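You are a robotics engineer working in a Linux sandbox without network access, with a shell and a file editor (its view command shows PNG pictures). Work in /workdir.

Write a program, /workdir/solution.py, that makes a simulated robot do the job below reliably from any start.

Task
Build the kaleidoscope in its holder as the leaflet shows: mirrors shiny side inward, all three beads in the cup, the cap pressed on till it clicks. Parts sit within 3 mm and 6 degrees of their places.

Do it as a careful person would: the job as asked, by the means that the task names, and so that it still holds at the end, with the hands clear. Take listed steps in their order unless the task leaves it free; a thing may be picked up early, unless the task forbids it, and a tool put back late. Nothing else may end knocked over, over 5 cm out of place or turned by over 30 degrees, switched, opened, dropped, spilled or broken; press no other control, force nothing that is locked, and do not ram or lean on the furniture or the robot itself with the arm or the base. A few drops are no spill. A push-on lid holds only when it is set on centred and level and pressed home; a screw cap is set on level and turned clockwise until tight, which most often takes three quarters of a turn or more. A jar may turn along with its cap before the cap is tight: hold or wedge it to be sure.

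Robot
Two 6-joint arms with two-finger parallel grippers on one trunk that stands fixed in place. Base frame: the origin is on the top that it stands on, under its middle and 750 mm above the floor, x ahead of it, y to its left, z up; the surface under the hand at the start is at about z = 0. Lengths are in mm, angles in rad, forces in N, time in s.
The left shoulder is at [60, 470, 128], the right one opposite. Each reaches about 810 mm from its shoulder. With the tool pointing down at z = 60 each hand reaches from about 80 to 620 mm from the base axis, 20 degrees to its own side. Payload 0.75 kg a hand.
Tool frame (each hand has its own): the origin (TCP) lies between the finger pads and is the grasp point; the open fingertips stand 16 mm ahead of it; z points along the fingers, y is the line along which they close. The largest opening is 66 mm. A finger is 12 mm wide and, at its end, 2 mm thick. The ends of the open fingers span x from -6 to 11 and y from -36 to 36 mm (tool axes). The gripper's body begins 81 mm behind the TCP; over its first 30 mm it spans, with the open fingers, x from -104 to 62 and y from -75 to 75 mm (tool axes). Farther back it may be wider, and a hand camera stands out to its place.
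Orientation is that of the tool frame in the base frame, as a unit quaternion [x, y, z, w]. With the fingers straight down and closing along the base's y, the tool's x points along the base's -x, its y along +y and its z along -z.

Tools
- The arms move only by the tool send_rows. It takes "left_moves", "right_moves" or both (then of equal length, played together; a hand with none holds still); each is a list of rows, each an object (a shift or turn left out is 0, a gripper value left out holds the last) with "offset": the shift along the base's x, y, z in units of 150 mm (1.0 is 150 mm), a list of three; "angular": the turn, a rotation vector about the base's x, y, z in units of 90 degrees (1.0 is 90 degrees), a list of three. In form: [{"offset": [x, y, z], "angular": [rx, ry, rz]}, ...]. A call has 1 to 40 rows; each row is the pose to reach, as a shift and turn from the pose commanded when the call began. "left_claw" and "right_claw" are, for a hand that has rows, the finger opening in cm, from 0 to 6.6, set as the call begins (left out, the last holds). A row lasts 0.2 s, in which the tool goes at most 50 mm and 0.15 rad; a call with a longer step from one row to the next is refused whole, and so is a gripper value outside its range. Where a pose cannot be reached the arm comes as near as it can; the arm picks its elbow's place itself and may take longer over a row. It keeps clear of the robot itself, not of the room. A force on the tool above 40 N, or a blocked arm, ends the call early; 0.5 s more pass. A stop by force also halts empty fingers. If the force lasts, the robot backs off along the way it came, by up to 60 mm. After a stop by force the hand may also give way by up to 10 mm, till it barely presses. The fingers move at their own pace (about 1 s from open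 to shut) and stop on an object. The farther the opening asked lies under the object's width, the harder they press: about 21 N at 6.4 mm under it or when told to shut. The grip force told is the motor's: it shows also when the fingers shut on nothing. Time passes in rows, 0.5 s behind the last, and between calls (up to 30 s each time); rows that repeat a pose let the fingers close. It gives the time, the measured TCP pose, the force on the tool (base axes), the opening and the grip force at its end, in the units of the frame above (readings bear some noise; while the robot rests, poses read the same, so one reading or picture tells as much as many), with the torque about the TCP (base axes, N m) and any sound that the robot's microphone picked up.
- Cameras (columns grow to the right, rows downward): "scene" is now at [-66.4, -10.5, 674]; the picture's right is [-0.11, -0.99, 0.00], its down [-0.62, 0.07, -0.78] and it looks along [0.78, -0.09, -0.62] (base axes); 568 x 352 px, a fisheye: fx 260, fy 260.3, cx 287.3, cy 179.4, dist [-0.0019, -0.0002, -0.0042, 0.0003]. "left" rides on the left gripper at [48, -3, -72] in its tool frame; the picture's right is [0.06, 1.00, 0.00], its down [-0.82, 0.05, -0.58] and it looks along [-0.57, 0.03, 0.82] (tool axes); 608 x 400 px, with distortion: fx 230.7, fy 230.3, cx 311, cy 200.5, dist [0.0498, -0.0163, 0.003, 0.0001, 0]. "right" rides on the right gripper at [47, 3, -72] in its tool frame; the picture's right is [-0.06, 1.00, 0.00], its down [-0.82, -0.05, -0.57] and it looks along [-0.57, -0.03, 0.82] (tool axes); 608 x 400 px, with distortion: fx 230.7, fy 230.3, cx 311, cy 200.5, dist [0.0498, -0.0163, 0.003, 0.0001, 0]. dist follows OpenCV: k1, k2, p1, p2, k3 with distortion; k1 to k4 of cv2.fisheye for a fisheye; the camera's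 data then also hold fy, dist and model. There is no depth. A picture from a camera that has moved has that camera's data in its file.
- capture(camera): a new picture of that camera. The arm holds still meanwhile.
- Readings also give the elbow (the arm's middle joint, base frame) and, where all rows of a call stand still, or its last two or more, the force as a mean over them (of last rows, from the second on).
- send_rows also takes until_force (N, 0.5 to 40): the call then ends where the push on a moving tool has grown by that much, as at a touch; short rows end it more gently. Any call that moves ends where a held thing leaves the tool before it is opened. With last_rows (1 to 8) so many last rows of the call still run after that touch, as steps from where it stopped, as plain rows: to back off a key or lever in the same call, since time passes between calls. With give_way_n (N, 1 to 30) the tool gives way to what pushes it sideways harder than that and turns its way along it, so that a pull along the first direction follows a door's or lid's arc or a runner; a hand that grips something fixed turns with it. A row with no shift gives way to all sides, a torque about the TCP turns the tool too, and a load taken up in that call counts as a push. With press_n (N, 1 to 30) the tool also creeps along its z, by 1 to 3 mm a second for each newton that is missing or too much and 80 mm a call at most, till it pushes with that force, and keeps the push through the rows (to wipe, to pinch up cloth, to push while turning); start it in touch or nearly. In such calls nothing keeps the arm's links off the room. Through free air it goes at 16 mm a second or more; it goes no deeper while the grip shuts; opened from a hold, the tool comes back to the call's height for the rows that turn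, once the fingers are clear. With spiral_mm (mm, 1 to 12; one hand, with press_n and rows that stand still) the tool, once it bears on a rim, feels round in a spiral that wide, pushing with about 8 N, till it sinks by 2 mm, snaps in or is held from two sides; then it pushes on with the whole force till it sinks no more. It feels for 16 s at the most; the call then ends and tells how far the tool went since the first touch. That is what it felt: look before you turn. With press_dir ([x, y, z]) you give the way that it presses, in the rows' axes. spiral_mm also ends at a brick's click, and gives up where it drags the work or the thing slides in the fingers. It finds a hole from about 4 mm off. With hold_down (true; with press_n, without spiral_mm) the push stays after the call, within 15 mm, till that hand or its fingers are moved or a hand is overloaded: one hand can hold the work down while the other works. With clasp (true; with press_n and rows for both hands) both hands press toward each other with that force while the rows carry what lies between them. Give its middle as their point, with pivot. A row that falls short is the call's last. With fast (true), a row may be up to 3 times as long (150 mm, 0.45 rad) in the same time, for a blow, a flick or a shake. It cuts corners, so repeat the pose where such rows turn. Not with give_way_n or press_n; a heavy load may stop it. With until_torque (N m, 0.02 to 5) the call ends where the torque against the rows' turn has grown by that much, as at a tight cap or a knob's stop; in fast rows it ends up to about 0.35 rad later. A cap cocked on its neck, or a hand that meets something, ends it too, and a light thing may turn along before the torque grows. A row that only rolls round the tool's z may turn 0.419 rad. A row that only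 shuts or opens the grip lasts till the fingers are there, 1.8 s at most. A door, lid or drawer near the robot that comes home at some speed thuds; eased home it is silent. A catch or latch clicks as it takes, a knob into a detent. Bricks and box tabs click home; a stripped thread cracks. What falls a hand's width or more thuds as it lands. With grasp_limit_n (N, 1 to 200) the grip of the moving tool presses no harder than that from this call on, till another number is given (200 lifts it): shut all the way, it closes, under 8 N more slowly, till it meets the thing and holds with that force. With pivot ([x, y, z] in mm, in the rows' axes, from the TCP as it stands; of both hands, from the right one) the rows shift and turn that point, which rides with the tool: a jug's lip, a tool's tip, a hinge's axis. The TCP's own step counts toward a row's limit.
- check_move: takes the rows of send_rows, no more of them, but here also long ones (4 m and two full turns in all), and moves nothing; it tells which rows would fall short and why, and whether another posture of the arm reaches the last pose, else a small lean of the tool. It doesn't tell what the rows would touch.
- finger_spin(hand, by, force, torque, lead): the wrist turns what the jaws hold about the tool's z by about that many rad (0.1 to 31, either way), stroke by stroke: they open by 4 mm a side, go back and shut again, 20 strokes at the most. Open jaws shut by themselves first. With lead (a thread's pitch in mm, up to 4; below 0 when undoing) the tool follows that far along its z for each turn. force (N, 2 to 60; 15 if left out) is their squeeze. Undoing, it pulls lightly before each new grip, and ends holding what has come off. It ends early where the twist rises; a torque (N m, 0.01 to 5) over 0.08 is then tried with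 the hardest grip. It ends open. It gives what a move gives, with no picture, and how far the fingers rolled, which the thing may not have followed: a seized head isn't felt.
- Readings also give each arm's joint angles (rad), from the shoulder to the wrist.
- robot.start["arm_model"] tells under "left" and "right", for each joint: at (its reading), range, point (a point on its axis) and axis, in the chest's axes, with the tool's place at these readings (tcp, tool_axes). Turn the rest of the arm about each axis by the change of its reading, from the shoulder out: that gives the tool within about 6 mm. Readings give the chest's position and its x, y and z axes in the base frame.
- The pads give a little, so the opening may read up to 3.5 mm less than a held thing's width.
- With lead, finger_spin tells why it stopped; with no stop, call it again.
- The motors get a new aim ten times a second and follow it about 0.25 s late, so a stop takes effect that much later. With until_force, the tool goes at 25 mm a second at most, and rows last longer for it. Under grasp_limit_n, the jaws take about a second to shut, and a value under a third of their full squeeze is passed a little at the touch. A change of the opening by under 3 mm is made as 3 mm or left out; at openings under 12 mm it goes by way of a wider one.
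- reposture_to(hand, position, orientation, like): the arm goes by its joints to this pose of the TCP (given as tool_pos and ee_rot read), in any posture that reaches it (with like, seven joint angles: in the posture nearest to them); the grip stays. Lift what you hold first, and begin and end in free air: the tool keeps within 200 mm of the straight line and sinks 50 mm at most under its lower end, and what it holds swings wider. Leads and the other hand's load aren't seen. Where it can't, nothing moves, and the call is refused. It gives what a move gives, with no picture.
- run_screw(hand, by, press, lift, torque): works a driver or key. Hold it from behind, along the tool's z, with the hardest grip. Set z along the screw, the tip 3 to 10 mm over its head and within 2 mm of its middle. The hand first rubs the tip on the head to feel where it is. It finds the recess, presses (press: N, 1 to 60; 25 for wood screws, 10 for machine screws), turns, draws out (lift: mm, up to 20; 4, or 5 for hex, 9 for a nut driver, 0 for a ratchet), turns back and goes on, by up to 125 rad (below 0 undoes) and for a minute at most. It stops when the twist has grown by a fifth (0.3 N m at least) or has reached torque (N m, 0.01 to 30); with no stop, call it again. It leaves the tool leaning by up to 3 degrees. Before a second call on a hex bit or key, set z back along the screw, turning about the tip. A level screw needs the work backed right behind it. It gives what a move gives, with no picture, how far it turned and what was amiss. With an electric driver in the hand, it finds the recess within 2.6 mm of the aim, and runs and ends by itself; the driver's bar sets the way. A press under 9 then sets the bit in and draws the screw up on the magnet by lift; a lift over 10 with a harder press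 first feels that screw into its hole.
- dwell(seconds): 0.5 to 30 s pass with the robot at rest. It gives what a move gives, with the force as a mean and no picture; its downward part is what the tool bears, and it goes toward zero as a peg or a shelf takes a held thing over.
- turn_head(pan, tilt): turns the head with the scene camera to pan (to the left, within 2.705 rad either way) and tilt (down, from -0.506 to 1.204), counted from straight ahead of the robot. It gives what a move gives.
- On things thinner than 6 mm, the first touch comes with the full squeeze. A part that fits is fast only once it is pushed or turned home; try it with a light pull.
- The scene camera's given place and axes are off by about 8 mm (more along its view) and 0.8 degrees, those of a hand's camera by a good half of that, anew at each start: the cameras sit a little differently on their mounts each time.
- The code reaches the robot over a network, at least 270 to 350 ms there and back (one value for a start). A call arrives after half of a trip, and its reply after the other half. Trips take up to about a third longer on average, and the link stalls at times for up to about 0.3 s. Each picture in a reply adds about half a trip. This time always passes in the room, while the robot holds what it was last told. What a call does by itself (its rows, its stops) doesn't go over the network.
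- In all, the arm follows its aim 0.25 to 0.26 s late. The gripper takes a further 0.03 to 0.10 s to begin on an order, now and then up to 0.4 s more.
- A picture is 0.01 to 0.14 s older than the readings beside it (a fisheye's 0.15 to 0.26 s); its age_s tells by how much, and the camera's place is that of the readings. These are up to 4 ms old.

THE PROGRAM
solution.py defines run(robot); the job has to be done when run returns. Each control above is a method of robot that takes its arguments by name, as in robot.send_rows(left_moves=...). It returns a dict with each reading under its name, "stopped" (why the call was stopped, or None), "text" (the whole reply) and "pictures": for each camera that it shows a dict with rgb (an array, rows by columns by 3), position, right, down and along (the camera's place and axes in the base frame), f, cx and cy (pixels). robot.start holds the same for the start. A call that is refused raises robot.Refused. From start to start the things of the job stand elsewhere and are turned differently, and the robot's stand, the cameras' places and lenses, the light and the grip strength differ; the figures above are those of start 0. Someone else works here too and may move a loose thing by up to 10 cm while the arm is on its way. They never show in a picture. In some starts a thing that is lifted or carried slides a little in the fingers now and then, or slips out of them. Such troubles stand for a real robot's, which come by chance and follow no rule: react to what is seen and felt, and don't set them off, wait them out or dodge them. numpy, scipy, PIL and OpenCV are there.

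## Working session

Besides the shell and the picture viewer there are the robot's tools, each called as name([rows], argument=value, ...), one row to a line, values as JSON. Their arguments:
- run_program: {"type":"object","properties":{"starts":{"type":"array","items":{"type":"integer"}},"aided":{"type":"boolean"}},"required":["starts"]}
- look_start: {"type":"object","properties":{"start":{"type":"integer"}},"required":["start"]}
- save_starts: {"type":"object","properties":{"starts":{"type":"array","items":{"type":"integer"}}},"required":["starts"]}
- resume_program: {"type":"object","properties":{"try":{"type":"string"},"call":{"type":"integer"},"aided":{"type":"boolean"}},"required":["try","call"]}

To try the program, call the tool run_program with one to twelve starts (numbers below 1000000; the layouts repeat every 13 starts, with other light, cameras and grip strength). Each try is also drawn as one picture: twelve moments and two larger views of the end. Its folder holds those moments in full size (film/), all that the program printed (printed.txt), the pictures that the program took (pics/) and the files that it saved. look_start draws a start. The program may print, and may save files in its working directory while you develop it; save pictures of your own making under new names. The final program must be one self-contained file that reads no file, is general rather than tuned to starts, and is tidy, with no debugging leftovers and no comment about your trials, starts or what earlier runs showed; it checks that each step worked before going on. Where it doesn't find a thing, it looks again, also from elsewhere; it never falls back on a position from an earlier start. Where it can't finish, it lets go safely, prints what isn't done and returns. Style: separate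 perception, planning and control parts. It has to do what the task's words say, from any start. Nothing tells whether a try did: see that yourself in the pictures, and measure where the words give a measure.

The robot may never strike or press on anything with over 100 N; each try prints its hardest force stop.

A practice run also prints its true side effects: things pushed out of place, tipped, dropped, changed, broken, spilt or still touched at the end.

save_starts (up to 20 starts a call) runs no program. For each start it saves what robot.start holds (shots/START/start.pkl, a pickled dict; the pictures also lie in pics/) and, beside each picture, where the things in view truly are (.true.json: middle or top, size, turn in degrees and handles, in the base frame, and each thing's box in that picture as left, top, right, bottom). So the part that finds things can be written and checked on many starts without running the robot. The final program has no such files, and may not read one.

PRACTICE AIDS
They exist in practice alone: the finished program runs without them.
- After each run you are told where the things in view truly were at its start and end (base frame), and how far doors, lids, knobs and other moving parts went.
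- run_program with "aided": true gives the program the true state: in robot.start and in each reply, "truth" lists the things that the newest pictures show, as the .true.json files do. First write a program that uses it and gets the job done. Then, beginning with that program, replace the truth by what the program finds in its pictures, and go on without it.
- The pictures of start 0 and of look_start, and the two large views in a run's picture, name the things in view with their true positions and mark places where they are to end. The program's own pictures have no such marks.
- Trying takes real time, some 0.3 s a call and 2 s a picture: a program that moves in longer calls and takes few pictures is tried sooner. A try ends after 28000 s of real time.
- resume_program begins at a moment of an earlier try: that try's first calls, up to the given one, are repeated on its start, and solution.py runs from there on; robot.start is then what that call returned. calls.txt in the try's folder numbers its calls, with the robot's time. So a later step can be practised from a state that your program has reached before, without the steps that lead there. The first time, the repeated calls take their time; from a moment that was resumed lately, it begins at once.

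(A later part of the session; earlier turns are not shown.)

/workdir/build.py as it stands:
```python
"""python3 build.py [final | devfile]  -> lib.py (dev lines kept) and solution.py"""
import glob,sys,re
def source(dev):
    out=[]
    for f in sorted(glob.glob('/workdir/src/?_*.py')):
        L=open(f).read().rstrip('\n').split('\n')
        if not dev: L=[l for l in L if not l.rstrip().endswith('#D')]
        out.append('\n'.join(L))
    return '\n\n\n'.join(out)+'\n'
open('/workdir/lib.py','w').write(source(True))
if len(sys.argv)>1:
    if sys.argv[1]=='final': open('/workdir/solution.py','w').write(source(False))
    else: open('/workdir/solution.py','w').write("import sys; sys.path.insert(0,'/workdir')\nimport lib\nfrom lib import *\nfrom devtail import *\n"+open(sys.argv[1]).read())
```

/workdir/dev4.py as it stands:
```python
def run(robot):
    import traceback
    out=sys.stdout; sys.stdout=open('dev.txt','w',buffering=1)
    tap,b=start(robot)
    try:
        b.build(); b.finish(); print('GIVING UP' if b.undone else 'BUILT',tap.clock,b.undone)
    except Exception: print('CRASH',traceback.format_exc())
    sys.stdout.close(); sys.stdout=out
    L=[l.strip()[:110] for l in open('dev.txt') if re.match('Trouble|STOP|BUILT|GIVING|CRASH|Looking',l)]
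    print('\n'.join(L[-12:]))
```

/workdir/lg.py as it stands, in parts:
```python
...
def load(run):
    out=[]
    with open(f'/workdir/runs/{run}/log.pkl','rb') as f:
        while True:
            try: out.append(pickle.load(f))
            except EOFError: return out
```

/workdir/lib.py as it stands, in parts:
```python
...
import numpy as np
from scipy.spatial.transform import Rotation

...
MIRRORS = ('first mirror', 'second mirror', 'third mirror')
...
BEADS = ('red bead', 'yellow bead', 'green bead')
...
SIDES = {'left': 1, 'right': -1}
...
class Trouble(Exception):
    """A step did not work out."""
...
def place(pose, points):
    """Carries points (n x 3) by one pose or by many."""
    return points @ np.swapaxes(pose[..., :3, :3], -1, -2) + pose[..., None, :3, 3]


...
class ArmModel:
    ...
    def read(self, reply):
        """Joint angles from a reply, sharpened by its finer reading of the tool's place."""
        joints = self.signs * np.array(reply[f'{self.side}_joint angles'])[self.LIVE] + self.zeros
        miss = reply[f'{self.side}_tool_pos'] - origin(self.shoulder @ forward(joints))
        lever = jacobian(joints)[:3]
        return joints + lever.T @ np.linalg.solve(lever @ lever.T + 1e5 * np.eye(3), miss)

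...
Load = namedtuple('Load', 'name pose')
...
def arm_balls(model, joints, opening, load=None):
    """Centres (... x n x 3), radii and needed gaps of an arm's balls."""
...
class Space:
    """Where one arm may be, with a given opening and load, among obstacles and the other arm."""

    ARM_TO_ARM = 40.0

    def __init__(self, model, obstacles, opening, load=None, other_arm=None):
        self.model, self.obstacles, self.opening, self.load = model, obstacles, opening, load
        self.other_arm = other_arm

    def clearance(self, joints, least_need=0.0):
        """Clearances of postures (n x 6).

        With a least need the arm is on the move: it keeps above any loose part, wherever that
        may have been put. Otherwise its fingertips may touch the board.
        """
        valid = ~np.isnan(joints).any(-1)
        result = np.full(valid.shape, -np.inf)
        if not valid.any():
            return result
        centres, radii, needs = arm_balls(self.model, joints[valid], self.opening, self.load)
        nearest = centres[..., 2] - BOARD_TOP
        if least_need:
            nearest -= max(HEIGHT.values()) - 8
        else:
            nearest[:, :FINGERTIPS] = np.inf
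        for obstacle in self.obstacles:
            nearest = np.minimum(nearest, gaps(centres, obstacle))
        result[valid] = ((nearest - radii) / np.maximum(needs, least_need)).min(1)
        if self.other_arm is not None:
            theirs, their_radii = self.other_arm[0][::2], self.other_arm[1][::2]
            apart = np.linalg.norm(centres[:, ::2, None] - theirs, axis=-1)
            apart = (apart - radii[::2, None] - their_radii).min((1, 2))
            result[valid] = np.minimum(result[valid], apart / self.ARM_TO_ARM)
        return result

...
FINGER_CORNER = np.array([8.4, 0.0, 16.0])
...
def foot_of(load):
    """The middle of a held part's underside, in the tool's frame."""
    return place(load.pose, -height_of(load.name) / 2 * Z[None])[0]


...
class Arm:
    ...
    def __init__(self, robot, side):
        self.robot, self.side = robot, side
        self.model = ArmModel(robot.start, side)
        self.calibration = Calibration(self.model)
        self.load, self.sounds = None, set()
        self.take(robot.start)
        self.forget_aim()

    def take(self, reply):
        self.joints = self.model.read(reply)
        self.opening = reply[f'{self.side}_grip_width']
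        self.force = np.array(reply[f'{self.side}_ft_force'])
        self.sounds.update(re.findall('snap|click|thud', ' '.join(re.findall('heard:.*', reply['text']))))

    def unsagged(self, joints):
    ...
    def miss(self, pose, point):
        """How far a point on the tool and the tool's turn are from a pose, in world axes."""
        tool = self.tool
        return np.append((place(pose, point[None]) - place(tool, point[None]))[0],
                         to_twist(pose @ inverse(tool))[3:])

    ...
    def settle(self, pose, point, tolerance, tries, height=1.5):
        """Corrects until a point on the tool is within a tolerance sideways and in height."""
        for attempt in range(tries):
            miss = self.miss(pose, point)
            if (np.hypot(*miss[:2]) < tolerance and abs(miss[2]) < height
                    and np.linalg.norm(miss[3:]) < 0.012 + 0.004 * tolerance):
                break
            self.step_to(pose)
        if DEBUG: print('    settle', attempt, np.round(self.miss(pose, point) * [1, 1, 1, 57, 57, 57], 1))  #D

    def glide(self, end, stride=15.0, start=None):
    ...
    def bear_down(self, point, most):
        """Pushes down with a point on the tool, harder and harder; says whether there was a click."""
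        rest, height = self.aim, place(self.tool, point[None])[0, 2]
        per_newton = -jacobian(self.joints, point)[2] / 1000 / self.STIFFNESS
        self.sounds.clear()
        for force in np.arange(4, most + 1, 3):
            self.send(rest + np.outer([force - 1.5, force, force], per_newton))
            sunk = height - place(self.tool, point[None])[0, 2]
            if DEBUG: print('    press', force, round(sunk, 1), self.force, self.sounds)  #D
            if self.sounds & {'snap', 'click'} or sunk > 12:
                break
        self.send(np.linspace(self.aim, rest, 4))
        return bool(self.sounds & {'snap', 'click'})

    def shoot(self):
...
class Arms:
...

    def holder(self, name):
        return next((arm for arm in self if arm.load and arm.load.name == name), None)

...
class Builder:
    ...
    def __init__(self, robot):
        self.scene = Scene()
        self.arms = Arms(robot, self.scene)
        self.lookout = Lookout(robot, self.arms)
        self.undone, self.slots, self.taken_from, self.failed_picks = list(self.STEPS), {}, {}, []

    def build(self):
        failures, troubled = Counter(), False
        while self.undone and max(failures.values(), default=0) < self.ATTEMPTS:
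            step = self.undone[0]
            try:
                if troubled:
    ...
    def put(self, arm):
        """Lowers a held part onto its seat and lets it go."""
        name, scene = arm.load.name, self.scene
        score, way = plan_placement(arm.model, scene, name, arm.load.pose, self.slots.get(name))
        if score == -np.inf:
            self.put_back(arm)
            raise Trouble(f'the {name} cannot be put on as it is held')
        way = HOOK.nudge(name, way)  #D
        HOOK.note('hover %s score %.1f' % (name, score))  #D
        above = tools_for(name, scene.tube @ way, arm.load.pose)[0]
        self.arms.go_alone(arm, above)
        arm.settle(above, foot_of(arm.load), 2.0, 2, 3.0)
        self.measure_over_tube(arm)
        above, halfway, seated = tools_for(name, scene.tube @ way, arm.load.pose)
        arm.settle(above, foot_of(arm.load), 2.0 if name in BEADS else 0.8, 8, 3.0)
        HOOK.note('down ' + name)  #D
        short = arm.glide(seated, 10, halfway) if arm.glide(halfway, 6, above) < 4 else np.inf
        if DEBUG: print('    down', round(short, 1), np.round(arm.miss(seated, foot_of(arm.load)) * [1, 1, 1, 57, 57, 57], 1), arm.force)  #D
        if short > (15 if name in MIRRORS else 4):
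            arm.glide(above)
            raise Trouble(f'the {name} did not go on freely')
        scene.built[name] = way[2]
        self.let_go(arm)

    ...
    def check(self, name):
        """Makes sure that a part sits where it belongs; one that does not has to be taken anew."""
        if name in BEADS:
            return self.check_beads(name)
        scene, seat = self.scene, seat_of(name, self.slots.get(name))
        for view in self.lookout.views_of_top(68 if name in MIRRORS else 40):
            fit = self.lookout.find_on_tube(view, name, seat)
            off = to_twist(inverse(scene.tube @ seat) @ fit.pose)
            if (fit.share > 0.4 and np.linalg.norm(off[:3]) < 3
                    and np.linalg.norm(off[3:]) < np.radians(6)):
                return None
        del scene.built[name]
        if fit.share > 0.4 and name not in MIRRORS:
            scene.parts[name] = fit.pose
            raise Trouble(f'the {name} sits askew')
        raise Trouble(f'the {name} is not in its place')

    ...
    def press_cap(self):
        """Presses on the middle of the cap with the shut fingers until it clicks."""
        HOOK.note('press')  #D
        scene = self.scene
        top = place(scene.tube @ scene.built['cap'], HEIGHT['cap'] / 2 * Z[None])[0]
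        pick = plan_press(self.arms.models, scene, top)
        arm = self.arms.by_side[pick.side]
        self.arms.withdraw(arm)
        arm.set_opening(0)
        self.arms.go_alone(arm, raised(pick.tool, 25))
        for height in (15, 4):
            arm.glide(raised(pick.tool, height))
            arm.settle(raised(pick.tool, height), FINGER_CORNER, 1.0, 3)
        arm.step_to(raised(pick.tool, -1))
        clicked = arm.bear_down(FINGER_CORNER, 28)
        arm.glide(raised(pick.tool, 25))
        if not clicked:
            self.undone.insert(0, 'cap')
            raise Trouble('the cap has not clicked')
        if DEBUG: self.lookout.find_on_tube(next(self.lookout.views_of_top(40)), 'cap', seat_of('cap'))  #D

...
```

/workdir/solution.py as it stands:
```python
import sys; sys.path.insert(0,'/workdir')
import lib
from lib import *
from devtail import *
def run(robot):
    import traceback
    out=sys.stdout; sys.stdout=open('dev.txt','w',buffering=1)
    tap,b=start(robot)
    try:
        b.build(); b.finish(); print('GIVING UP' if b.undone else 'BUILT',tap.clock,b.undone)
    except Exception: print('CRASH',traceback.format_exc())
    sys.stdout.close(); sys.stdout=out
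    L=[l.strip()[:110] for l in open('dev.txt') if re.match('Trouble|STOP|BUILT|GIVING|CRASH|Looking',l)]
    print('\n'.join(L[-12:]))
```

```bash
cd /workdir && cat lg.py; python3 - <<'E'
from lg import load
import re, numpy as np
for s in (46,50,47,55):
    L=load('020_start%d'%s) 
    print('==',s)
    for l in L:
        t=l[3].get('text','')
        h=re.findall('heard:.*',t)
        if h: print(l[1],l[4],h)
    last={}
    for l in L:
        for t in (l[3].get('truth') or []):
            if l[0]=='capture' and np.hypot(*(np.array(t['centre'][:2])-np.array([x for x in L[0][3]['truth'] if 'tube' in x['name']][0]['centre'][:2])))<30:
                last.setdefault(t['name']+str(np.round(np.array(t['centre'][:2])/5) if 'mirror' in t['name'] or 'glass' in t['name'] else ''),[]).append((l[1],t['centre'],t['tilt']))
    for k,v in last.items(): print(k,v[-1])
E
```

```text
import pickle
def load(run):
    out=[]
    with open(f'/workdir/runs/{run}/log.pkl','rb') as f:
        while True:
            try: out.append(pickle.load(f))
            except EOFError: return out
== 46
391 down cap ['heard: snap']
kaleidoscope tube (592, [469.0, -76.0, 75.0], 0)
mirror strip[ 92. -13.] (58, [462.0, -65.0, 211.0], 1)
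mirror strip[ 93. -13.] (592, [464.0, -66.0, 73.0], 0)
mirror strip[ 92. -17.] (100, [462.0, -84.0, 211.0], 0)
mirror strip[ 93. -17.] (592, [463.0, -87.0, 73.0], 0)
mirror strip[ 96. -15.] (592, [481.0, -76.0, 73.0], 0)
grip collar (592, [470.0, -76.0, 86.0], 0)
bead cup (592, [469.0, -76.0, 152.0], 0)
glass bead[ 95. -15.] (310, [476.0, -75.0, 151.0], 0)
glass bead[ 93. -13.] (398, [464.0, -66.0, 151.0], 0)
glass bead[ 96. -15.] (398, [480.0, -76.0, 151.0], 0)
glass bead[ 93. -16.] (398, [463.0, -82.0, 151.0], 0)
glass bead[ 92. -16.] (362, [462.0, -81.0, 151.0], 0)
end cap (592, [469.0, -76.0, 153.0], 0)
== 50
398 down cap ['heard: snap']
kaleidoscope tube (604, [469.0, -26.0, 75.0], 0)
mirror strip[93. -7.] (604, [463.0, -36.0, 73.0], 0)
mirror strip[92. -4.] (106, [460.0, -18.0, 211.0], 2)
mirror strip[93. -3.] (604, [463.0, -15.0, 73.0], 0)
mirror strip[97. -5.] (155, [485.0, -23.0, 213.0], 2)
mirror strip[96. -5.] (604, [481.0, -26.0, 73.0], 0)
grip collar (604, [468.0, -26.0, 86.0], 1)
bead cup (604, [469.0, -26.0, 152.0], 0)
glass bead[95. -5.] (310, [476.0, -24.0, 151.0], 0)
glass bead[93. -4.] (310, [464.0, -19.0, 192.0], 1)
glass bead[97. -5.] (405, [483.0, -27.0, 151.0], 45)
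glass bead[92. -3.] (405, [459.0, -17.0, 151.0], 45)
glass bead[93. -6.] (343, [464.0, -31.0, 192.0], 2)
glass bead[97. -6.] (382, [483.0, -28.0, 151.0], 45)
glass bead[95. -8.] (405, [473.0, -38.0, 151.0], 62)
end cap (604, [469.0, -26.0, 153.0], 0)
== 47
473 press ['heard: snap']
kaleidoscope tube (478, [470.0, 25.0, 75.0], 0)
mirror strip[93.  3.] (478, [465.0, 15.0, 73.0], 0)
mirror strip[92.  7.] (109, [461.0, 33.0, 208.0], 4)
mirror strip[93.  6.] (141, [463.0, 31.0, 214.0], 4)
mirror strip[92.  6.] (145, [462.0, 31.0, 214.0], 4)
mirror strip[93.  7.] (478, [465.0, 35.0, 73.0], 0)
mirror strip[96.  4.] (194, [481.0, 21.0, 210.0], 4)
mirror strip[96.  5.] (478, [482.0, 26.0, 73.0], 0)
grip collar (478, [470.0, 26.0, 86.0], 0)
bead cup (478, [470.0, 25.0, 152.0], 0)
glass bead[95.  5.] (462, [475.0, 24.0, 150.0], 75)
glass bead[93.  7.] (462, [464.0, 36.0, 151.0], 135)
glass bead[94.  6.] (407, [472.0, 28.0, 150.0], 76)
glass bead[93.  4.] (407, [466.0, 21.0, 193.0], 3)
glass bead[92.  4.] (462, [458.0, 19.0, 151.0], 45)
end cap (478, [470.0, 25.0, 152.0], 0)
glass bead[96.  4.] (478, [479.0, 19.0, 150.0], 75)
glass bead[93.  6.] (478, [467.0, 30.0, 151.0], 118)
glass bead[92.  3.] (478, [460.0, 16.0, 151.0], 58)
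== 55
421 press ['heard: snap']
kaleidoscope tube (426, [470.0, -76.0, 75.0], 0)
mirror strip[ 92. -13.] (61, [462.0, -64.0, 213.0], 1)
mirror strip[ 93. -13.] (426, [463.0, -66.0, 73.0], 0)
mirror strip[ 93. -17.] (426, [463.0, -86.0, 73.0], 0)
mirror strip[ 96. -15.] (426, [481.0, -76.0, 73.0], 0)
grip collar (426, [469.0, -75.0, 86.0], 1)
bead cup (426, [470.0, -76.0, 152.0], 0)
glass bead[ 95. -15.] (320, [476.0, -74.0, 151.0], 0)
glass bead[ 93. -14.] (426, [465.0, -68.0, 151.0], 45)
glass bead[ 96. -15.] (426, [480.0, -75.0, 151.0], 0)
glass bead[ 92. -14.] (410, [458.0, -68.0, 151.0], 45)
glass bead[ 93. -17.] (356, [465.0, -83.0, 188.0], 1)
glass bead[ 92. -17.] (426, [461.0, -83.0, 151.0], 45)
end cap (426, [470.0, -76.0, 152.0], 0)
```

View /workdir/runs/020_start46/film.png

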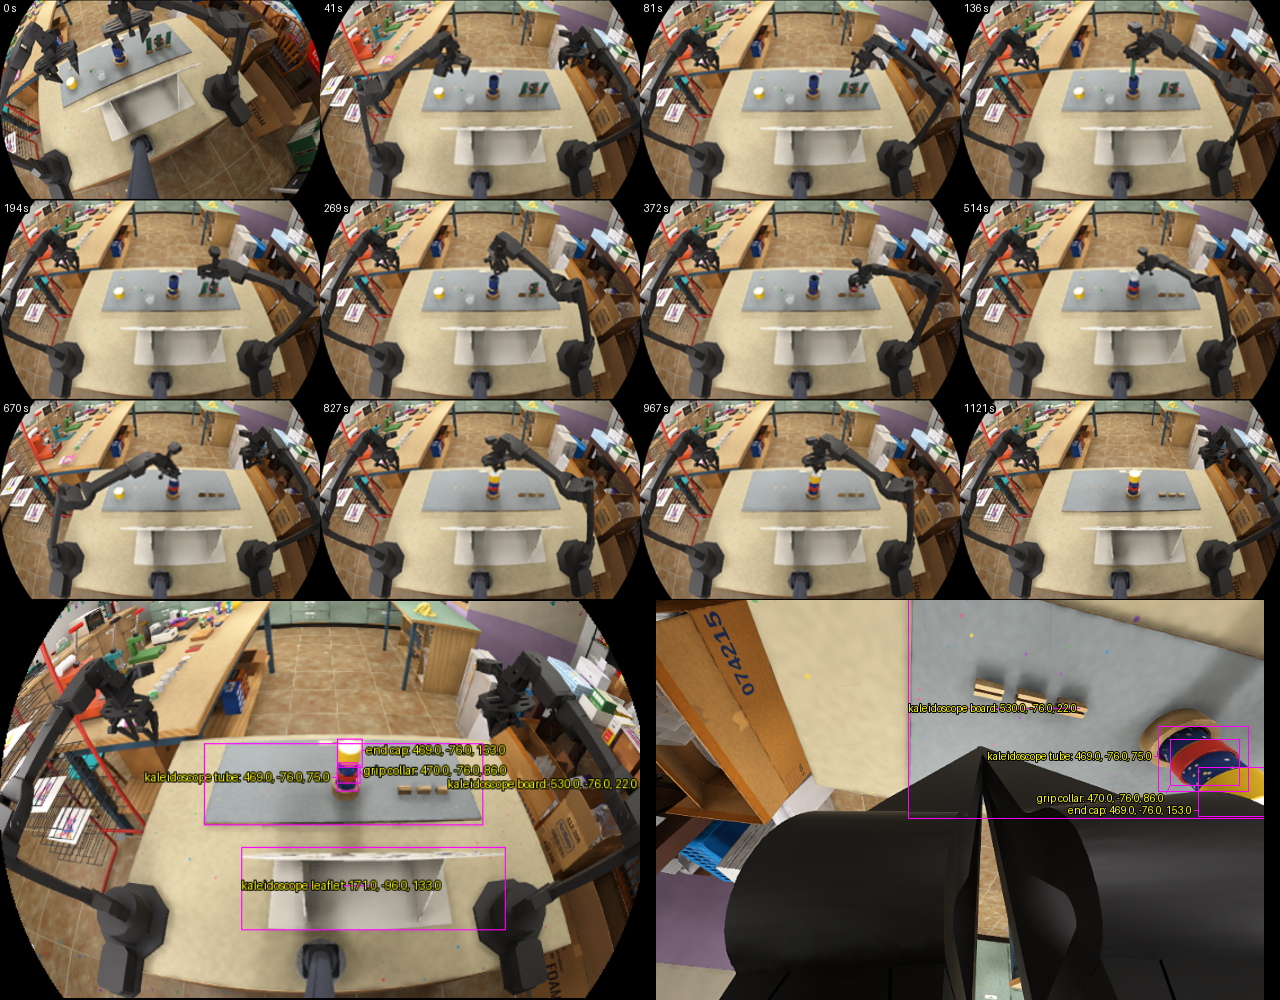

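```bash
cd /workdir && python3 - <<'E'
from lg import load
import re, numpy as np
np.set_printoptions(precision=1,suppress=True,linewidth=200)
for s,a,b in ((46,384,396),(50,391,403),(47,447,459)):
    L=load('020_start%d'%s) 
    print('==',s)
    for l in L:
        if a<=l[1]<=b and l[0]=='send_rows':
            r=l[3]; side='left' if 'left_moves' in l[2] else 'right'
            print(l[1],l[4],side,len(l[2][side+'_moves']),np.array(l[2][side+'_moves'][-1]['offset'])*150,r[side+'_tool_pos'],r[side+'_ft_force'],r[side+'_grip_width'],re.findall('heard:.*',r['text']))
E
grep -h "^    down" runs/020_start*/dev.txt | awk '{print $2}' | sort -n | uniq -c | tail -20
```

```text
== 46
384 down cap left 3 [ 0.3 -0.1 -4.1] [468.0, -80.9, 205.8] [10.8, -14.8, 4.4] 56.4 []
385 down cap left 3 [ 0.2  0.4 -3. ] [468.3, -80.3, 197.5] [15.7, -18.5, 3.4] 56.4 []
386 down cap left 3 [-0.6 -0.7 -6.8] [469.4, -80.3, 192.1] [13.7, -17.1, 3.2] 56.4 []
387 down cap left 3 [-0.6 -0.3 -5.5] [468.8, -80.0, 183.2] [15.9, -18.6, 2.5] 56.4 []
388 down cap left 3 [  0.   -0.3 -11.6] [466.9, -81.0, 173.8] [14.1, -18.4, 2.6] 56.4 []
389 down cap left 3 [  1.   -1.4 -26.4] [467.2, -80.6, 166.9] [2.3, -3.9, 4.5] 56.4 []
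390 down cap left 3 [-0.7 -0.5 -6.7] [467.5, -80.3, 159.6] [4.6, -4.7, 3.9] 56.4 []
391 down cap left 1 [0. 0. 0.] [466.8, -80.1, 158.9] [-5.5, 5.7, -2.3] 66.0 ['heard: snap']
392 down cap left 2 [0. 0. 0.] [466.9, -80.1, 159.1] [-5.1, 5.1, -1.0] 66.0 []
393 down cap left 5 [-4.3 17.7 29.7] [461.2, -66.4, 169.9] [13.5, -17.1, 1.6] 66.0 []
394 down cap left 5 [-5.5 13.  12.2] [455.8, -53.7, 184.0] [11.6, -14.7, 1.8] 66.0 []
395 down cap left 4 [-4.   8.8  6.9] [452.9, -45.4, 192.6] [13.6, -15.4, 1.2] 66.0 []
396 inspect right 12 [ -16.6 -235.7   59.9] [391.4, -385.4, 298.3] [2.5, 1.0, -3.3] 65.8 []
== 50
391 down cap left 3 [-0.5  2.2  5.4] [469.8, -28.1, 215.5] [15.5, -17.2, 6.2] 56.2 []
392 down cap left 3 [ 0.3 -0.1 -6.5] [470.7, -27.8, 207.6] [17.9, -18.8, 5.1] 56.2 []
393 down cap left 3 [-1.2 -1.1 -7.1] [469.5, -27.9, 199.9] [17.2, -18.9, 5.3] 56.2 []
394 down cap left 2 [ 1.5  0.7 -4.9] [468.8, -27.7, 195.3] [16.0, -17.5, 4.5] 56.2 []
395 down cap left 3 [  0.4  -1.2 -13.7] [469.0, -28.1, 183.5] [15.1, -15.9, 3.3] 56.2 []
396 down cap left 3 [-0.  -0.5 -9.9] [470.3, -28.0, 174.7] [14.6, -14.6, 3.6] 56.2 []
397 down cap left 2 [  0.2  -1.  -11.8] [471.1, -28.3, 172.4] [4.7, -4.5, 3.0] 56.2 []
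398 down cap left 1 [0. 0. 0.] [470.0, -27.4, 171.4] [-1.3, 1.5, -0.1] 65.9 ['heard: snap']
399 down cap left 2 [0. 0. 0.] [469.9, -27.4, 171.4] [-0.2, 1.6, -0.8] 65.9 []
400 down cap left 5 [-4.4 15.  24.8] [463.8, -17.1, 186.1] [10.1, -11.7, 1.3] 65.9 []
401 down cap left 5 [-5.  10.4 15. ] [459.8, -7.7, 202.1] [13.5, -15.3, 3.7] 65.9 []
402 down cap left 4 [-3.2  6.4  8.7] [456.5, -1.0, 211.9] [12.3, -14.9, 3.3] 65.9 []
403 inspect right 22 [  -7.5 -288.6   79.7] [391.9, -385.4, 297.3] [-0.2, 0.2, -6.1] 65.5 []
== 47
447 down cap left 3 [-1.6  2.8  4.4] [469.3, 20.5, 214.9] [14.3, -13.7, 6.6] 56.4 []
448 down cap left 3 [-0.  -0.5 -4.2] [469.7, 19.9, 207.5] [16.9, -16.2, 5.0] 56.4 []
449 down cap left 3 [ 2.5  1.8 -6.8] [470.4, 19.0, 201.0] [16.1, -16.8, 5.8] 56.4 []
450 down cap left 3 [ 0.1  0.3 -6.1] [469.7, 19.8, 195.0] [16.0, -17.2, 4.2] 56.4 []
451 down cap left 2 [  1.   -1.4 -14.7] [469.2, 19.8, 191.5] [3.9, -4.6, 1.8] 56.4 []
452 down cap left 3 [-0.6  0.8  1.2] [469.8, 19.2, 184.9] [12.9, -12.7, 3.7] 56.4 []
453 down cap left 3 [-3.1 -2.9 -8. ] [469.6, 20.2, 173.3] [15.0, -15.2, 2.9] 56.4 []
454 down cap left 3 [ 0.  -0.6 -7.9] [469.7, 19.4, 166.5] [14.3, -13.5, 2.7] 56.4 []
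455 down cap left 1 [0. 0. 0.] [469.1, 19.6, 164.6] [14.6, -15.5, 2.3] 66.0 []
456 down cap left 2 [0. 0. 0.] [469.0, 19.7, 164.8] [14.3, -14.0, 2.4] 66.0 []
457 down cap left 5 [-0.8 13.9 15.2] [465.8, 29.9, 181.3] [13.6, -13.9, 2.9] 66.0 []
458 down cap left 5 [-3.3  9.  17.8] [462.9, 38.9, 196.1] [6.1, -5.8, -2.0] 66.0 []
459 down cap left 4 [-0.9  3.4 15.7] [461.6, 43.1, 209.6] [-0.8, -0.9, -5.7] 66.0 []
      2 -0.0
      2 0.0
      3 0.1
      3 0.2
      4 0.3
      7 0.4
      5 0.5
      6 0.6
      7 0.7
      4 0.8
      5 0.9
      5 1.0
      5 1.1
      3 1.2
      5 1.3
      2 1.4
      1 1.5
      1 1.6
      1 6.1
      1 15.9
```

```bash
cd /workdir && cat held.py && python3 held.py 020 | cut -c1-200 | head -60
```

```text
import sys,glob,re,numpy as np
for f in sorted(sum([glob.glob(f'runs/{p}*/dev.txt') for p in sys.argv[1:]],[])):
    for l in open(f):
        m=re.match(r'\s+(held|confirm|seat|tube|note) (.*?) #(\d+) share ([\d.]+)(?: at \[(.*?)\] tilt ([\d.]+))?(?: moved \[(.*?)\])?(?: ERR \[(.*?)\] t(-?\d+))?',l)
        if not m: continue
        v=lambda s:np.array(s.split(),float) if s else np.zeros(6)
        mv,er=v(m[7]),v(m[8]); sh=float(m[4])
        bead='bead' in m[2]
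        if np.linalg.norm(mv[:3])>3.5 or np.linalg.norm(mv[3:])>2.5 or np.linalg.norm(er[:2])>(3.5 if bead else 2.3) or sh<0.5:
            print(f.split('/')[1][-7:],re.sub(' +',' ',l.strip())[:150])
start46 held collar #192 share 0.77 at [ 49.2 -258.3 59.6] tilt 3.3 moved [0.4 0.6 0.1 1.5 2.9 0. ] ERR [ 1.2 -0.3 -0.4] t0
start46 held cup #236 share 0.49 at [ -0.2 -0.1 173.4] tilt 0.7 moved [-0.5 0.2 0.2 0.6 -0.8 -0. ] ERR [ 0.8 -0.1 0.4] t1
start46 held cap #379 share 0.44 at [ 2.5 2.2 204. ] tilt 0.6 moved [-0.2 0.9 0. 0.2 0.5 -0. ] ERR [ 1.5 1.2 -0. ] t0
start47 held cup #291 share 0.40 at [ 1.7 1. 174.6] tilt 0.6 moved [ 0.3 -0.3 1. -0.4 0.2 0. ] ERR [0.7 0. 0.6] t1
start48 note red bead #36 share 1.00 at [124.2 49.9 16.8] tilt 0.0 ERR [ 76.2 -223.1 -0.2] t2
start49 held second mirror #51 share 1.00 at [ -9.4 -230.3 107.1] tilt 0.7 moved [ 0.4 0. -0.3 -0.2 -0. -0. ] ERR [ 2.6 -0.3 0.1] t1
start49 held third mirror #156 share 0.97 at [ 13. -2.4 213.8] tilt 0.5 moved [-0.3 -0. 0.1 0.1 -0.1 -0. ] ERR [-1. -2.4 3.8] t1
start49 held collar #207 share 0.76 at [ 0.1 -0.6 168.7] tilt 0.9 moved [ 0.5 -0.3 0.1 -0.1 -1. -0. ] ERR [ 2.1 1.4 -1.3] t2
start49 held cup #250 share 0.45 at [ -2.1 1.2 173.7] tilt 0.2 moved [-0. 1.5 0.7 -0.6 0.6 -0. ] ERR [-0.1 -0.8 1.7] t1
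start49 held cap #385 share 0.47 at [ 1.3 -1.1 205.9] tilt 3.1 moved [ 1.2 1.1 0.8 0.7 0.8 -0. ] ERR [ 0.3 -0.1 0.9] t3
start50 held first mirror #100 share 0.73 at [ -11.9 -165.7 104.3] tilt 2.4 moved [-0.2 5.7 -3. -2. -0.1 -0. ] ERR [ 0.1 5.3 -2.7] t1
start50 held first mirror #102 share 0.98 at [ -5.4 9.4 211.2] tilt 0.5 moved [ 0.8 -0.1 0.3 0. 0.4 0. ] ERR [ 4.6 2.4 -0.8] t2
start50 held first mirror #106 share 0.88 at [-10.6 7. 211.9] tilt 1.9 moved [-0.5 -5.7 0.7 1.8 -0.7 -0. ] ERR [-0.6 0. 0.9] t2
start50 held third mirror #151 share 0.57 at [ 13.2 -0.4 215.3] tilt 0.6 moved [-0.3 -0.1 -0. -0. 0.2 -0. ] ERR [-0.8 -2.4 2.3] t2
start50 held cup #245 share 0.42 at [ 1. -1.5 173.7] tilt 0.4 moved [ 0.8 -0.5 0.8 -0.2 0.4 0. ] ERR [-0. -1.5 0.7] t0
start50 held green bead #341 share 0.40 at [114.6 2.9 56.9] tilt 0.2 moved [0.2 0.3 0.6 0. 0. 0. ] ERR [-0.4 1.9 -0.1] t2
start51 confirm second mirror #44 share 0.96 at [ -8.3 -229.6 67.5] tilt 0.6 ERR [2.7 0.4 0.5] t1
start51 held second mirror #53 share 1.00 at [ -7.9 -229.1 107.5] tilt 0.9 moved [ 0.1 0.1 -0. -0.3 -0.1 0. ] ERR [3.1 0.9 0.5] t1
start51 confirm collar #188 share 0.07 at [113.8 72. 19.5] tilt 0.3 ERR [-20.2 40. -0.5] t0
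start51 note collar #188 share 0.95 at [132.6 36.4 19.8] tilt 0.4 ERR [-1.4 4.4 -0.2] t0
start51 confirm collar #192 share 0.09 at [136.3 33.6 20.2] tilt 0.4 ERR [-8.7 22.6 0.2] t0
start51 held cup #256 share 0.45 at [-76.6 55.8 67.9] tilt 1.4 moved [ 0.1 0.8 1.7 1.4 -0.3 -0. ] ERR [-0.6 0.8 0.9] t0
start51 held cup #262 share 0.43 at [ 0.9 -0.8 173.1] tilt 0.7 moved [ 1.2 -0.5 0.1 -0.3 -0. 0. ] ERR [-0.1 0.2 1.1] t1
start51 held cap #400 share 0.46 at [ 0.7 1.3 205.2] tilt 0.5 moved [-0.5 0.2 1.3 0.3 0.5 -0. ] ERR [0.7 0.3 0.2] t0
start52 confirm cup #227 share 0.08 at [-91. 92.7 26.8] tilt 0.1 ERR [-72. -10.3 -0.2] t0
start52 note cup #227 share 0.16 at [-140.7 58.9 17.6] tilt 0.1 ERR [-121.7 -44.1 -9.4] t0
start53 note red bead #37 share 0.98 at [33.9 69.3 17.3] tilt 0.0 ERR [-113.1 -30.7 0.3] t0
start53 held cup #260 share 0.33 at [ 0.5 -0.3 173.6] tilt 0.1 moved [ 1. -0.4 1.8 -0.3 0.1 -0. ] ERR [-0.5 0.7 1.6] t0
start54 note green bead #36 share 0.93 at [105.2 -16.3 16.5] tilt 0.0 ERR [ 6.2 -146.3 -0.5] t0
start54 held cup #249 share 0.33 at [ 5. -5.7 173.3] tilt 0.7 moved [ 1.8 5.6 1.1 0.6 -1.1 0. ] ERR [0. 1.3 1.3] t0
start54 held cup #282 share 0.35 at [ 0.9 -0. 173.2] tilt 0.4 moved [ 0.4 0.3 0.2 -0.3 -0.2 -0. ] ERR [-0.1 -1. 0.2] t0
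start55 note yellow bead #35 share 0.88 at [ 44.2 -95.8 18.3] tilt 0.0 ERR [-130.8 -90.8 1.3] t0
start56 note red bead #38 share 0.98 at [91.1 27.1 17.5] tilt 0.0 ERR [ -39.9 -130.9 0.5] t0
start56 confirm collar #198 share 0.05 at [165. 47.7 19.6] tilt 0.4 ERR [ 44. -35.3 -0.4] t0
start57 held cup #243 share 0.45 at [-21.7 292.1 67. ] tilt 0.6 moved [ 0.4 -0.8 0.3 -0.1 -0.2 0. ] ERR [ 0.3 -0.9 -0. ] t0
start57 held cup #249 share 0.42 at [ 1.1 -0.4 174.9] tilt 0.1 moved [1.1 0.4 1.3 0.5 0.2 0. ] ERR [ 1.1 -0.4 0.9] t0
start57 held cap #385 share 0.48 at [ 2.8 0. 204.7] tilt 0.7 moved [ 1.5 -0.2 0.9 0.5 -0.1 0. ] ERR [0.8 0. 0.7] t1
```

```bash
cd /workdir && grep -B14 -A12 "did not go on freely" runs/020_start54/dev.txt | cut -c1-170; grep -B10 -A3 "did not go on freely" runs/020_start47/dev.txt | cut -c1-170
```

```text
    settle 0 [-0.9  0.3  0.7  0.2 -0.2  0.2]
   confirm cup #233 share 0.81 at [ -91.3 -161.3   27.3] tilt 0.1 ERR [-0.3 -0.3  0.3] t0
    settle 0 [-0.3 -0.3  0.6  0.1  0.1 -0. ]
    width 49.0
   held cup #243 share 0.80 at [ -90.9 -160.    67.7] tilt 0.6 moved [ 0.1  1.3 -0.2  0.4  0.3 -0. ] ERR [0.1 0.  0.7] t0
[243 441s] hover cup score 3.4
    settle 0 [-0.3  0.5  0.3 -0.2  0.  -0.1]
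   held cup #245 share 0.62 at [  0.4  -2.1 172.2] tilt 0.7 moved [-0.2  0.2  0.1  0.1 -0.1 -0. ] ERR [ 0.4 -1.1  0.2] t1
[245 447s] watch cup
   held cup #249 share 0.33 at [  5.   -5.7 173.3] tilt 0.7 moved [ 1.8  5.6  1.1  0.6 -1.1  0. ] ERR [0.  1.3 1.3] t0
   tube tube #249 share 1.00 at [ 0.3  0.  74.8] tilt 0.2 moved [ 0.2  0.2 -0.1 -0.5 -0.   0. ] ERR [ 0.3  0.  -0.2] t0
    settle 7 [-6.8  7.6  0.2  0.7 -0.1  1.2]
[257 466s] down cup
    down 6.1 [-5.7  3.1 -6.1 -0.5  0.6  0.7] [ 1.  -7.9 10.6]
Trouble: the cup did not go on freely.
[274 492s] mount cup
[274 492s] hover cup score 3.4
    settle 1 [-0.6 -0.2 -0.4  0.1  0.1  0.1]
   held cup #278 share 0.61 at [  0.7   0.5 173. ] tilt 0.3 moved [-0.1  0.2  0.3 -0.2 -0.1 -0. ] ERR [ 0.7 -0.5  1. ] t0
[278 499s] watch cup
   held cup #282 share 0.35 at [  0.9  -0.  173.2] tilt 0.4 moved [ 0.4  0.3  0.2 -0.3 -0.2 -0. ] ERR [-0.1 -1.   0.2] t0
   tube tube #282 share 0.85 at [ 0.4  0.2 74.8] tilt 0.2 moved [ 0.   0.  -0.  -0.1  0.1 -0. ] ERR [ 0.4  0.2 -0.2] t0
    settle 0 [-0.6 -0.1 -0.7  0.1 -0.1  0.1]
[282 506s] down cup
    down 0.4 [-0.4  0.1 -0.4  0.1  0.  -0.2] [10.9 19.2  3.1]
[290 519s] inspect
   seat cup #293 share 0.80 at [  0.2   0.8 151.9] tilt 0.2 moved [0.  0.4 0.1 0.4 0.1 0. ] ERR [ 0.2 -0.2 -0.1] t0
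   held first mirror #103 share 0.93 at [ -11.8 -171.5  107.6] tilt 1.2 moved [-0.2  0.1 -0.  -0.  -0.1 -0. ] ERR [ 0.2 -0.5 -0.4] t1
[103 209s] hover first mirror score 3.0
    settle 0 [-0.1 -0.5  2.5  0.2  0.1 -0.3]
   held first mirror #105 share 0.95 at [ -8.9   7.5 209.5] tilt 4.1 moved [ 0.1 -0.2 -0.6 -0.   0.1 -0. ] ERR [ 0.1 -0.5  0.5] t4
[105 214s] watch first mirror
   held first mirror #109 share 0.88 at [ -8.9   7.6 209.2] tilt 4.1 moved [-0.1  0.  -0.2 -0.1  0.  -0. ] ERR [ 0.1 -0.4  1.2] t4
   tube tube #109 share 0.83 at [ 1.  -1.3 74.7] tilt 1.0 moved [ 0.1 -0.3  0.1  0.5  0.5 -0. ] ERR [ 1.  -0.3 -0.3] t0
    settle 2 [-0.1 -0.7 -1.1 -0.   0.1 -0.3]
[111 223s] down first mirror
    down 15.9 [ -2.3  -2.9 -15.9  -1.1   0.4   0.4] [ 6.8  8.3 12.1]
Trouble: the first mirror did not go on freely.
[138 264s] mount first mirror
[138 264s] hover first mirror score 3.0
    settle 0 [-0.6 -1.  -0.9 -0.2  0.1  0.1]
```

```bash
cd /workdir && python3 - <<'E'
from lg import load
import re, numpy as np
np.set_printoptions(precision=1,suppress=True,linewidth=200)
L=load('020_start54') 
for l in L:
    if 243<=l[1]<=262:
        r=l[3]; side='left' if 'left_moves' in l[2] else 'right' if 'right_moves' in l[2] else None
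        print(l[1],l[0],side,side and len(l[2][side+'_moves']),side and np.array(l[2][side+'_moves'][-1]['offset'])*150,r.get('left_tool_pos'),r.get('right_tool_pos'),r.get('left_ft_force'),r.get('right_ft_force'), r.get('left_joint angles'), r.get('right_joint angles'))
print(L[250][3]['text'])
E
```

```text
243 capture None None None None None None None None None
244 send_rows right 23 [ 86.7 157.8 101.7] [388.6, 387.6, 299.3] [420.4, -22.7, 183.5] [-0.3, -0.1, 0.7] [-8.2, -16.2, -4.9] [0.244, -0.162, 0.0, 1.525, 0.002, 1.602, 0.0] [1.038, 0.63, 0.0, 0.86, -0.438, 1.419, 1.208]
245 capture None None None None None None None None None
246 send_rows left 1 [0. 0. 0.] [388.6, 387.6, 299.3] [420.4, -22.5, 183.7] [0.5, -0.4, -0.4] [-8.4, -14.7, -4.8] [0.244, -0.162, 0.0, 1.525, 0.002, 1.602, 0.0] [1.04, 0.63, 0.0, 0.86, -0.44, 1.419, 1.208]
247 send_rows left 2 [0. 0. 0.] [388.6, 387.6, 299.3] [420.4, -22.4, 183.8] [0.0, 0.1, 0.3] [-6.8, -14.0, -4.8] [0.244, -0.162, 0.0, 1.525, 0.002, 1.602, 0.0] [1.04, 0.63, 0.0, 0.859, -0.44, 1.419, 1.208]
248 send_rows left 14 [  23.6 -327.3  -56.3] [419.3, 71.6, 236.3] [425.6, -28.5, 183.4] [-5.0, 10.2, -1.0] [-9.6, -21.4, -5.2] [0.609, 0.246, 0.0, 1.459, 0.813, 0.984, -0.482] [1.028, 0.634, 0.0, 0.855, -0.445, 1.431, 1.208]
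249 capture None None None None None None None None None
250 send_rows right 2 [-0.2  1.7 -0.2] [421.4, 72.9, 236.2] [427.4, -27.9, 183.8] [-5.6, 10.4, 0.0] [-10.0, -21.6, -4.5] [0.606, 0.248, 0.0, 1.457, 0.815, 0.984, -0.483] [1.028, 0.649, 0.0, 0.827, -0.449, 1.449, 1.199]
251 send_rows right 3 [-3.2  4.1  0.1] [422.4, 73.4, 236.5] [428.4, -26.9, 183.7] [-5.7, 10.7, 0.2] [-2.2, -10.0, 0.9] [0.602, 0.248, 0.0, 1.457, 0.817, 0.984, -0.483] [1.026, 0.653, 0.0, 0.822, -0.449, 1.447, 1.203]
252 send_rows right 3 [-4.9 -1.2  8.4] [422.2, 73.0, 236.2] [428.1, -27.3, 183.7] [-4.4, 9.7, -0.5] [5.9, 2.0, -1.5] [0.604, 0.248, 0.0, 1.456, 0.817, 0.984, -0.485] [1.026, 0.653, 0.0, 0.82, -0.447, 1.452, 1.203]
253 send_rows right 3 [-2.4  1.9  0. ] [422.0, 72.9, 236.2] [427.9, -27.4, 183.8] [-5.1, 10.1, -0.3] [8.3, 4.1, 0.7] [0.604, 0.25, 0.0, 1.456, 0.817, 0.984, -0.485] [1.026, 0.653, 0.0, 0.82, -0.447, 1.452, 1.201]
254 send_rows right 3 [-2.   1.7 -0.2] [421.4, 72.6, 236.4] [427.0, -27.6, 183.8] [-5.0, 11.9, -0.2] [10.2, 7.1, 3.3] [0.604, 0.25, 0.0, 1.456, 0.817, 0.984, -0.485] [1.028, 0.651, 0.0, 0.822, -0.447, 1.456, 1.203]
255 send_rows right 3 [-1.   2.1 -3.7] [421.5, 73.5, 235.8] [428.0, -26.5, 182.6] [-3.4, 9.8, -0.1] [11.3, 9.0, 6.5] [0.604, 0.25, 0.0, 1.456, 0.812, 0.986, -0.487] [1.026, 0.649, 0.0, 0.831, -0.443, 1.44, 1.203]
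256 send_rows right 3 [-0.   2.9 -4.4] [421.6, 73.5, 235.8] [428.2, -26.7, 182.8] [-3.5, 9.7, 0.3] [-3.4, -18.2, -3.7] [0.604, 0.25, 0.0, 1.456, 0.813, 0.986, -0.487] [1.026, 0.649, 0.0, 0.831, -0.445, 1.44, 1.203]
257 send_rows right 3 [-1.5  0.9  0.2] [421.7, 73.4, 236.0] [427.1, -27.6, 183.5] [-3.9, 10.7, 1.1] [-8.3, -26.3, -5.5] [0.604, 0.25, 0.0, 1.456, 0.813, 0.986, -0.487] [1.028, 0.658, 0.0, 0.812, -0.447, 1.463, 1.199]
258 send_rows right 3 [-2.2 -1.6  2.7] [421.3, 73.3, 235.7] [427.3, -25.7, 181.8] [-2.8, 9.5, 1.2] [12.2, 7.9, 3.5] [0.604, 0.25, 0.0, 1.456, 0.813, 0.988, -0.489] [1.028, 0.641, 0.0, 0.85, -0.445, 1.421, 1.215]
259 send_rows right 3 [  0.2   1.5 -18.1] [421.4, 73.3, 234.3] [427.5, -25.7, 180.3] [-2.3, 9.3, -0.7] [6.7, -2.3, 8.2] [0.604, 0.251, 0.0, 1.456, 0.81, 0.99, -0.489] [1.028, 0.641, 0.0, 0.855, -0.447, 1.415, 1.215]
260 send_rows right 3 [-0.7  0.1 -4. ] [421.7, 73.6, 231.7] [427.4, -25.3, 177.3] [-2.0, 7.1, -2.0] [7.2, 0.1, 9.2] [0.604, 0.255, 0.0, 1.456, 0.806, 0.99, -0.489] [1.03, 0.641, 0.0, 0.866, -0.45, 1.407, 1.232]
261 send_rows right 3 [-0.   0.6  2.4] [421.2, 73.3, 231.3] [426.3, -25.8, 176.4] [-1.2, 8.9, -0.8] [-2.6, -18.1, 1.1] [0.606, 0.255, 0.0, 1.457, 0.806, 0.99, -0.49] [1.03, 0.642, 0.0, 0.864, -0.449, 1.415, 1.222]
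262 send_rows right 3 [-0.4 -0.4 -3.9] [421.2, 73.7, 230.5] [426.9, -25.3, 175.7] [-1.3, 8.9, -1.1] [5.1, -2.5, 9.2] [0.606, 0.255, 0.0, 1.457, 0.805, 0.99, -0.49] [1.03, 0.644, 0.0, 0.866, -0.45, 1.408, 1.22]
clock: 455.9
left_tool_pos: [421.4, 72.9, 236.2]
left_ee_rot: [0.343, 0.838, -0.382, 0.183]
left_ft_force: [-5.6, 10.4, 0.0]
left_wrist_torque: [-0.01, 0.08, -0.08]
left_grip_width: 65.3
left_finger_force: 0.0
left_joint angles: [0.606, 0.248, 0.0, 1.457, 0.815, 0.984, -0.483]
left_elbow: [168.0, 395.0, 404.1]
right_tool_pos: [427.4, -27.9, 183.8]
right_ee_rot: [0.081, 0.966, -0.004, 0.246]
right_ft_force: [-10.0, -21.6, -4.5]
right_wrist_torque: [0.58, -0.04, 0.3]
right_grip_width: 49.0
right_finger_force: 31.1
right_joint angles: [1.028, 0.649, 0.0, 0.827, -0.449, 1.449, 1.199]
right_elbow: [177.9, -274.0, 330.9]
right joints allow a turn about the tool's z of: [1.745, -4.189]
chest position: [0.2, 0.1, 128.2]
chest axes: [[1.0, 0.0, 0.0], [0.0, 1.0, 0.0], [0.0, 0.0, 1.0]]
head pan, tilt: [0.0, 0.899]
```

```bash
cd /workdir && python3 - <<'E'
def sub(p,a,b):
    s=open(p).read(); assert s.count(a)==1,(p,a,s.count(a)); open(p,'w').write(s.replace(a,b))
sub('src/a_head.py',"from scipy.spatial.transform import Rotation","from scipy.spatial.distance import cdist\nfrom scipy.spatial.transform import Rotation")
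sub('src/f_space.py',"""            theirs, their_radii = self.other_arm[0][::2], self.other_arm[1][::2]
            apart = np.linalg.norm(centres[:, ::2, None] - theirs, axis=-1)
            apart = (apart - radii[::2, None] - their_radii).min((1, 2))
""","""            theirs, their_radii, _ = self.other_arm
            apart = (cdist(centres.reshape(-1, 3), theirs) - their_radii).min(1)
            apart = (apart.reshape(len(centres), -1) - radii).min(1)
""")
sub('src/f_space.py',"ARM_TO_ARM = 40.0","ARM_TO_ARM = 30.0")
sub('src/h_control.py',"        self.load, self.sounds = None, set()\n","        self.load, self.clicks = None, 0\n")
sub('src/h_control.py',"""        self.sounds.update(re.findall('snap|click|thud', ' '.join(re.findall('heard:.*', reply['text']))))
""","""        self.clicks += len(re.findall('heard:.*(?:snap|click)', reply['text']))
""")
sub('src/h_control.py','''        """Pushes down with a point on the tool, harder and harder; says whether there was a click."""
        rest, height = self.aim, place(self.tool, point[None])[0, 2]
''','''        """Pushes down with a point on the tool, harder and harder until there is a click."""
        rest, height, clicks = self.aim, place(self.tool, point[None])[0, 2], self.clicks
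''')
sub('src/h_control.py',"        self.sounds.clear()\n","")
sub('src/h_control.py',"self.force, self.sounds)  #D","self.force, self.clicks)  #D")
sub('src/h_control.py',"""            if self.sounds & {'snap', 'click'} or sunk > 12:""","""            if self.clicks > clicks or sunk > 12:""")
sub('src/h_control.py',"""        return bool(self.sounds & {'snap', 'click'})\n""","")
sub('src/h_control.py',"""        \"\"\"Corrects until a point on the tool is within a tolerance sideways and in height.\"\"\"
        for attempt in range(tries):""","""        \"\"\"Corrects until a point on the tool is within a tolerance sideways and in height.

        Returns how far off sideways the point has stayed.
        \"\"\"
        for _ in range(tries):""")
sub('src/h_control.py',"""print('    settle', attempt, np.round(self.miss(pose, point) * [1, 1, 1, 57, 57, 57], 1))  #D
""","""print('    settle', _, np.round(self.miss(pose, point) * [1, 1, 1, 57, 57, 57], 1))  #D
        return np.hypot(*self.miss(pose, point)[:2])
""")
sub('src/h_control.py',"""    def holder(self, name):""","""    def clicks(self):
        \"\"\"How many clicks have been heard so far.\"\"\"
        return sum(arm.clicks for arm in self)

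    def holder(self, name):""")
sub('src/j_build.py',"""        arm.settle(above, foot_of(arm.load), 2.0 if name in BEADS else 0.8, 8, 3.0)
""","""        if arm.settle(above, foot_of(arm.load), 2.0 if name in BEADS else 0.8, 8, 3.0) > 3.5:
            raise Trouble(f'the {name} could not be lined up with the tube')
        self.clicks_before = self.arms.clicks()
""")
sub('src/j_build.py',"""        self.undone, self.slots, self.taken_from, self.failed_picks = list(self.STEPS), {}, {}, []
""","""        self.undone, self.slots, self.taken_from, self.failed_picks = list(self.STEPS), {}, {}, []
        self.clicks_before = 0

    def cap_has_clicked(self):
        \"\"\"Whether there was a click since the cap was lowered; setting it on may be enough.\"\"\"
        return 'cap' in self.scene.built and self.arms.clicks() > self.clicks_before
""")
sub('src/j_build.py',"""        clicked = arm.bear_down(FINGER_CORNER, 28)
""","""        arm.bear_down(FINGER_CORNER, 28)
""")
sub('src/j_build.py',"        if not clicked:\n","        if not self.cap_has_clicked():\n")
sub('src/j_build.py',"""        if short > (15 if name in MIRRORS else 4):
""","""        if short > (15 if name in MIRRORS else 4) and self.arms.clicks() == self.clicks_before:
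""")
sub('src/j_build.py',"""            if (fit.share > 0.4 and np.linalg.norm(off[:3]) < 3
                    and np.linalg.norm(off[3:]) < np.radians(6)):
                return None
""","""            in_place = np.linalg.norm(off[:3]) < 3 and np.linalg.norm(off[3:]) < np.radians(6)
            if fit.share > 0.4 and in_place or self.cap_has_clicked():
                return None
""")
E
python3 build.py dev4.py; python3 - <<'E'
import sys; sys.path.insert(0,'/workdir')
from lib import *
from lg import load
import pickle,time
np.set_printoptions(precision=1,suppress=True,linewidth=200)
import glob
for d in sorted(glob.glob('/workdir/runs/020_*')):
  L=load(d.split('/')[-1]); out=[]
  for l in L:
    if l[0]=='capture' and l[4] and l[4].startswith('watch'):
        x=l[5]; M={m.side:m for m in pickle.loads(x['models'])}
        B=[arm_balls(M[s],x['joints'][s],x['opening'][s],x['load'][s] and Load(*x['load'][s])) for s in SIDES]
        out.append(round((cdist(B[0][0],B[1][0])-B[0][1][:,None]-B[1][1]).min()))
  print(d[-7:],out)
E
```

```text
start46 [27, 65, 42, 71, 54]
start47 [45, 33, 65, 48, 39, 40]
start48 [40, 60, 46, 38, 24]
start49 [42, 20, 52, 40, 40]
start50 [56, 40, 33, 31, 35]
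start51 [33, 55, 43, 28, 38]
start52 [51, 34, 50, 44, 45]
start53 [42, 19, 47, 1, 34]
start54 [35, 35, 39, 2, 5, 35]
start55 [43, 53, 68, 70, 31]
start56 [32, 45, 44, 32, 46]
start57 [46, 33, 52, 12, 26]
```

```bash
cd /workdir && python3 build.py final && python3 -c "import solution" && grep -c "" solution.py && grep -n "DEBUG\|HOOK" solution.py
```

```text
2041
```

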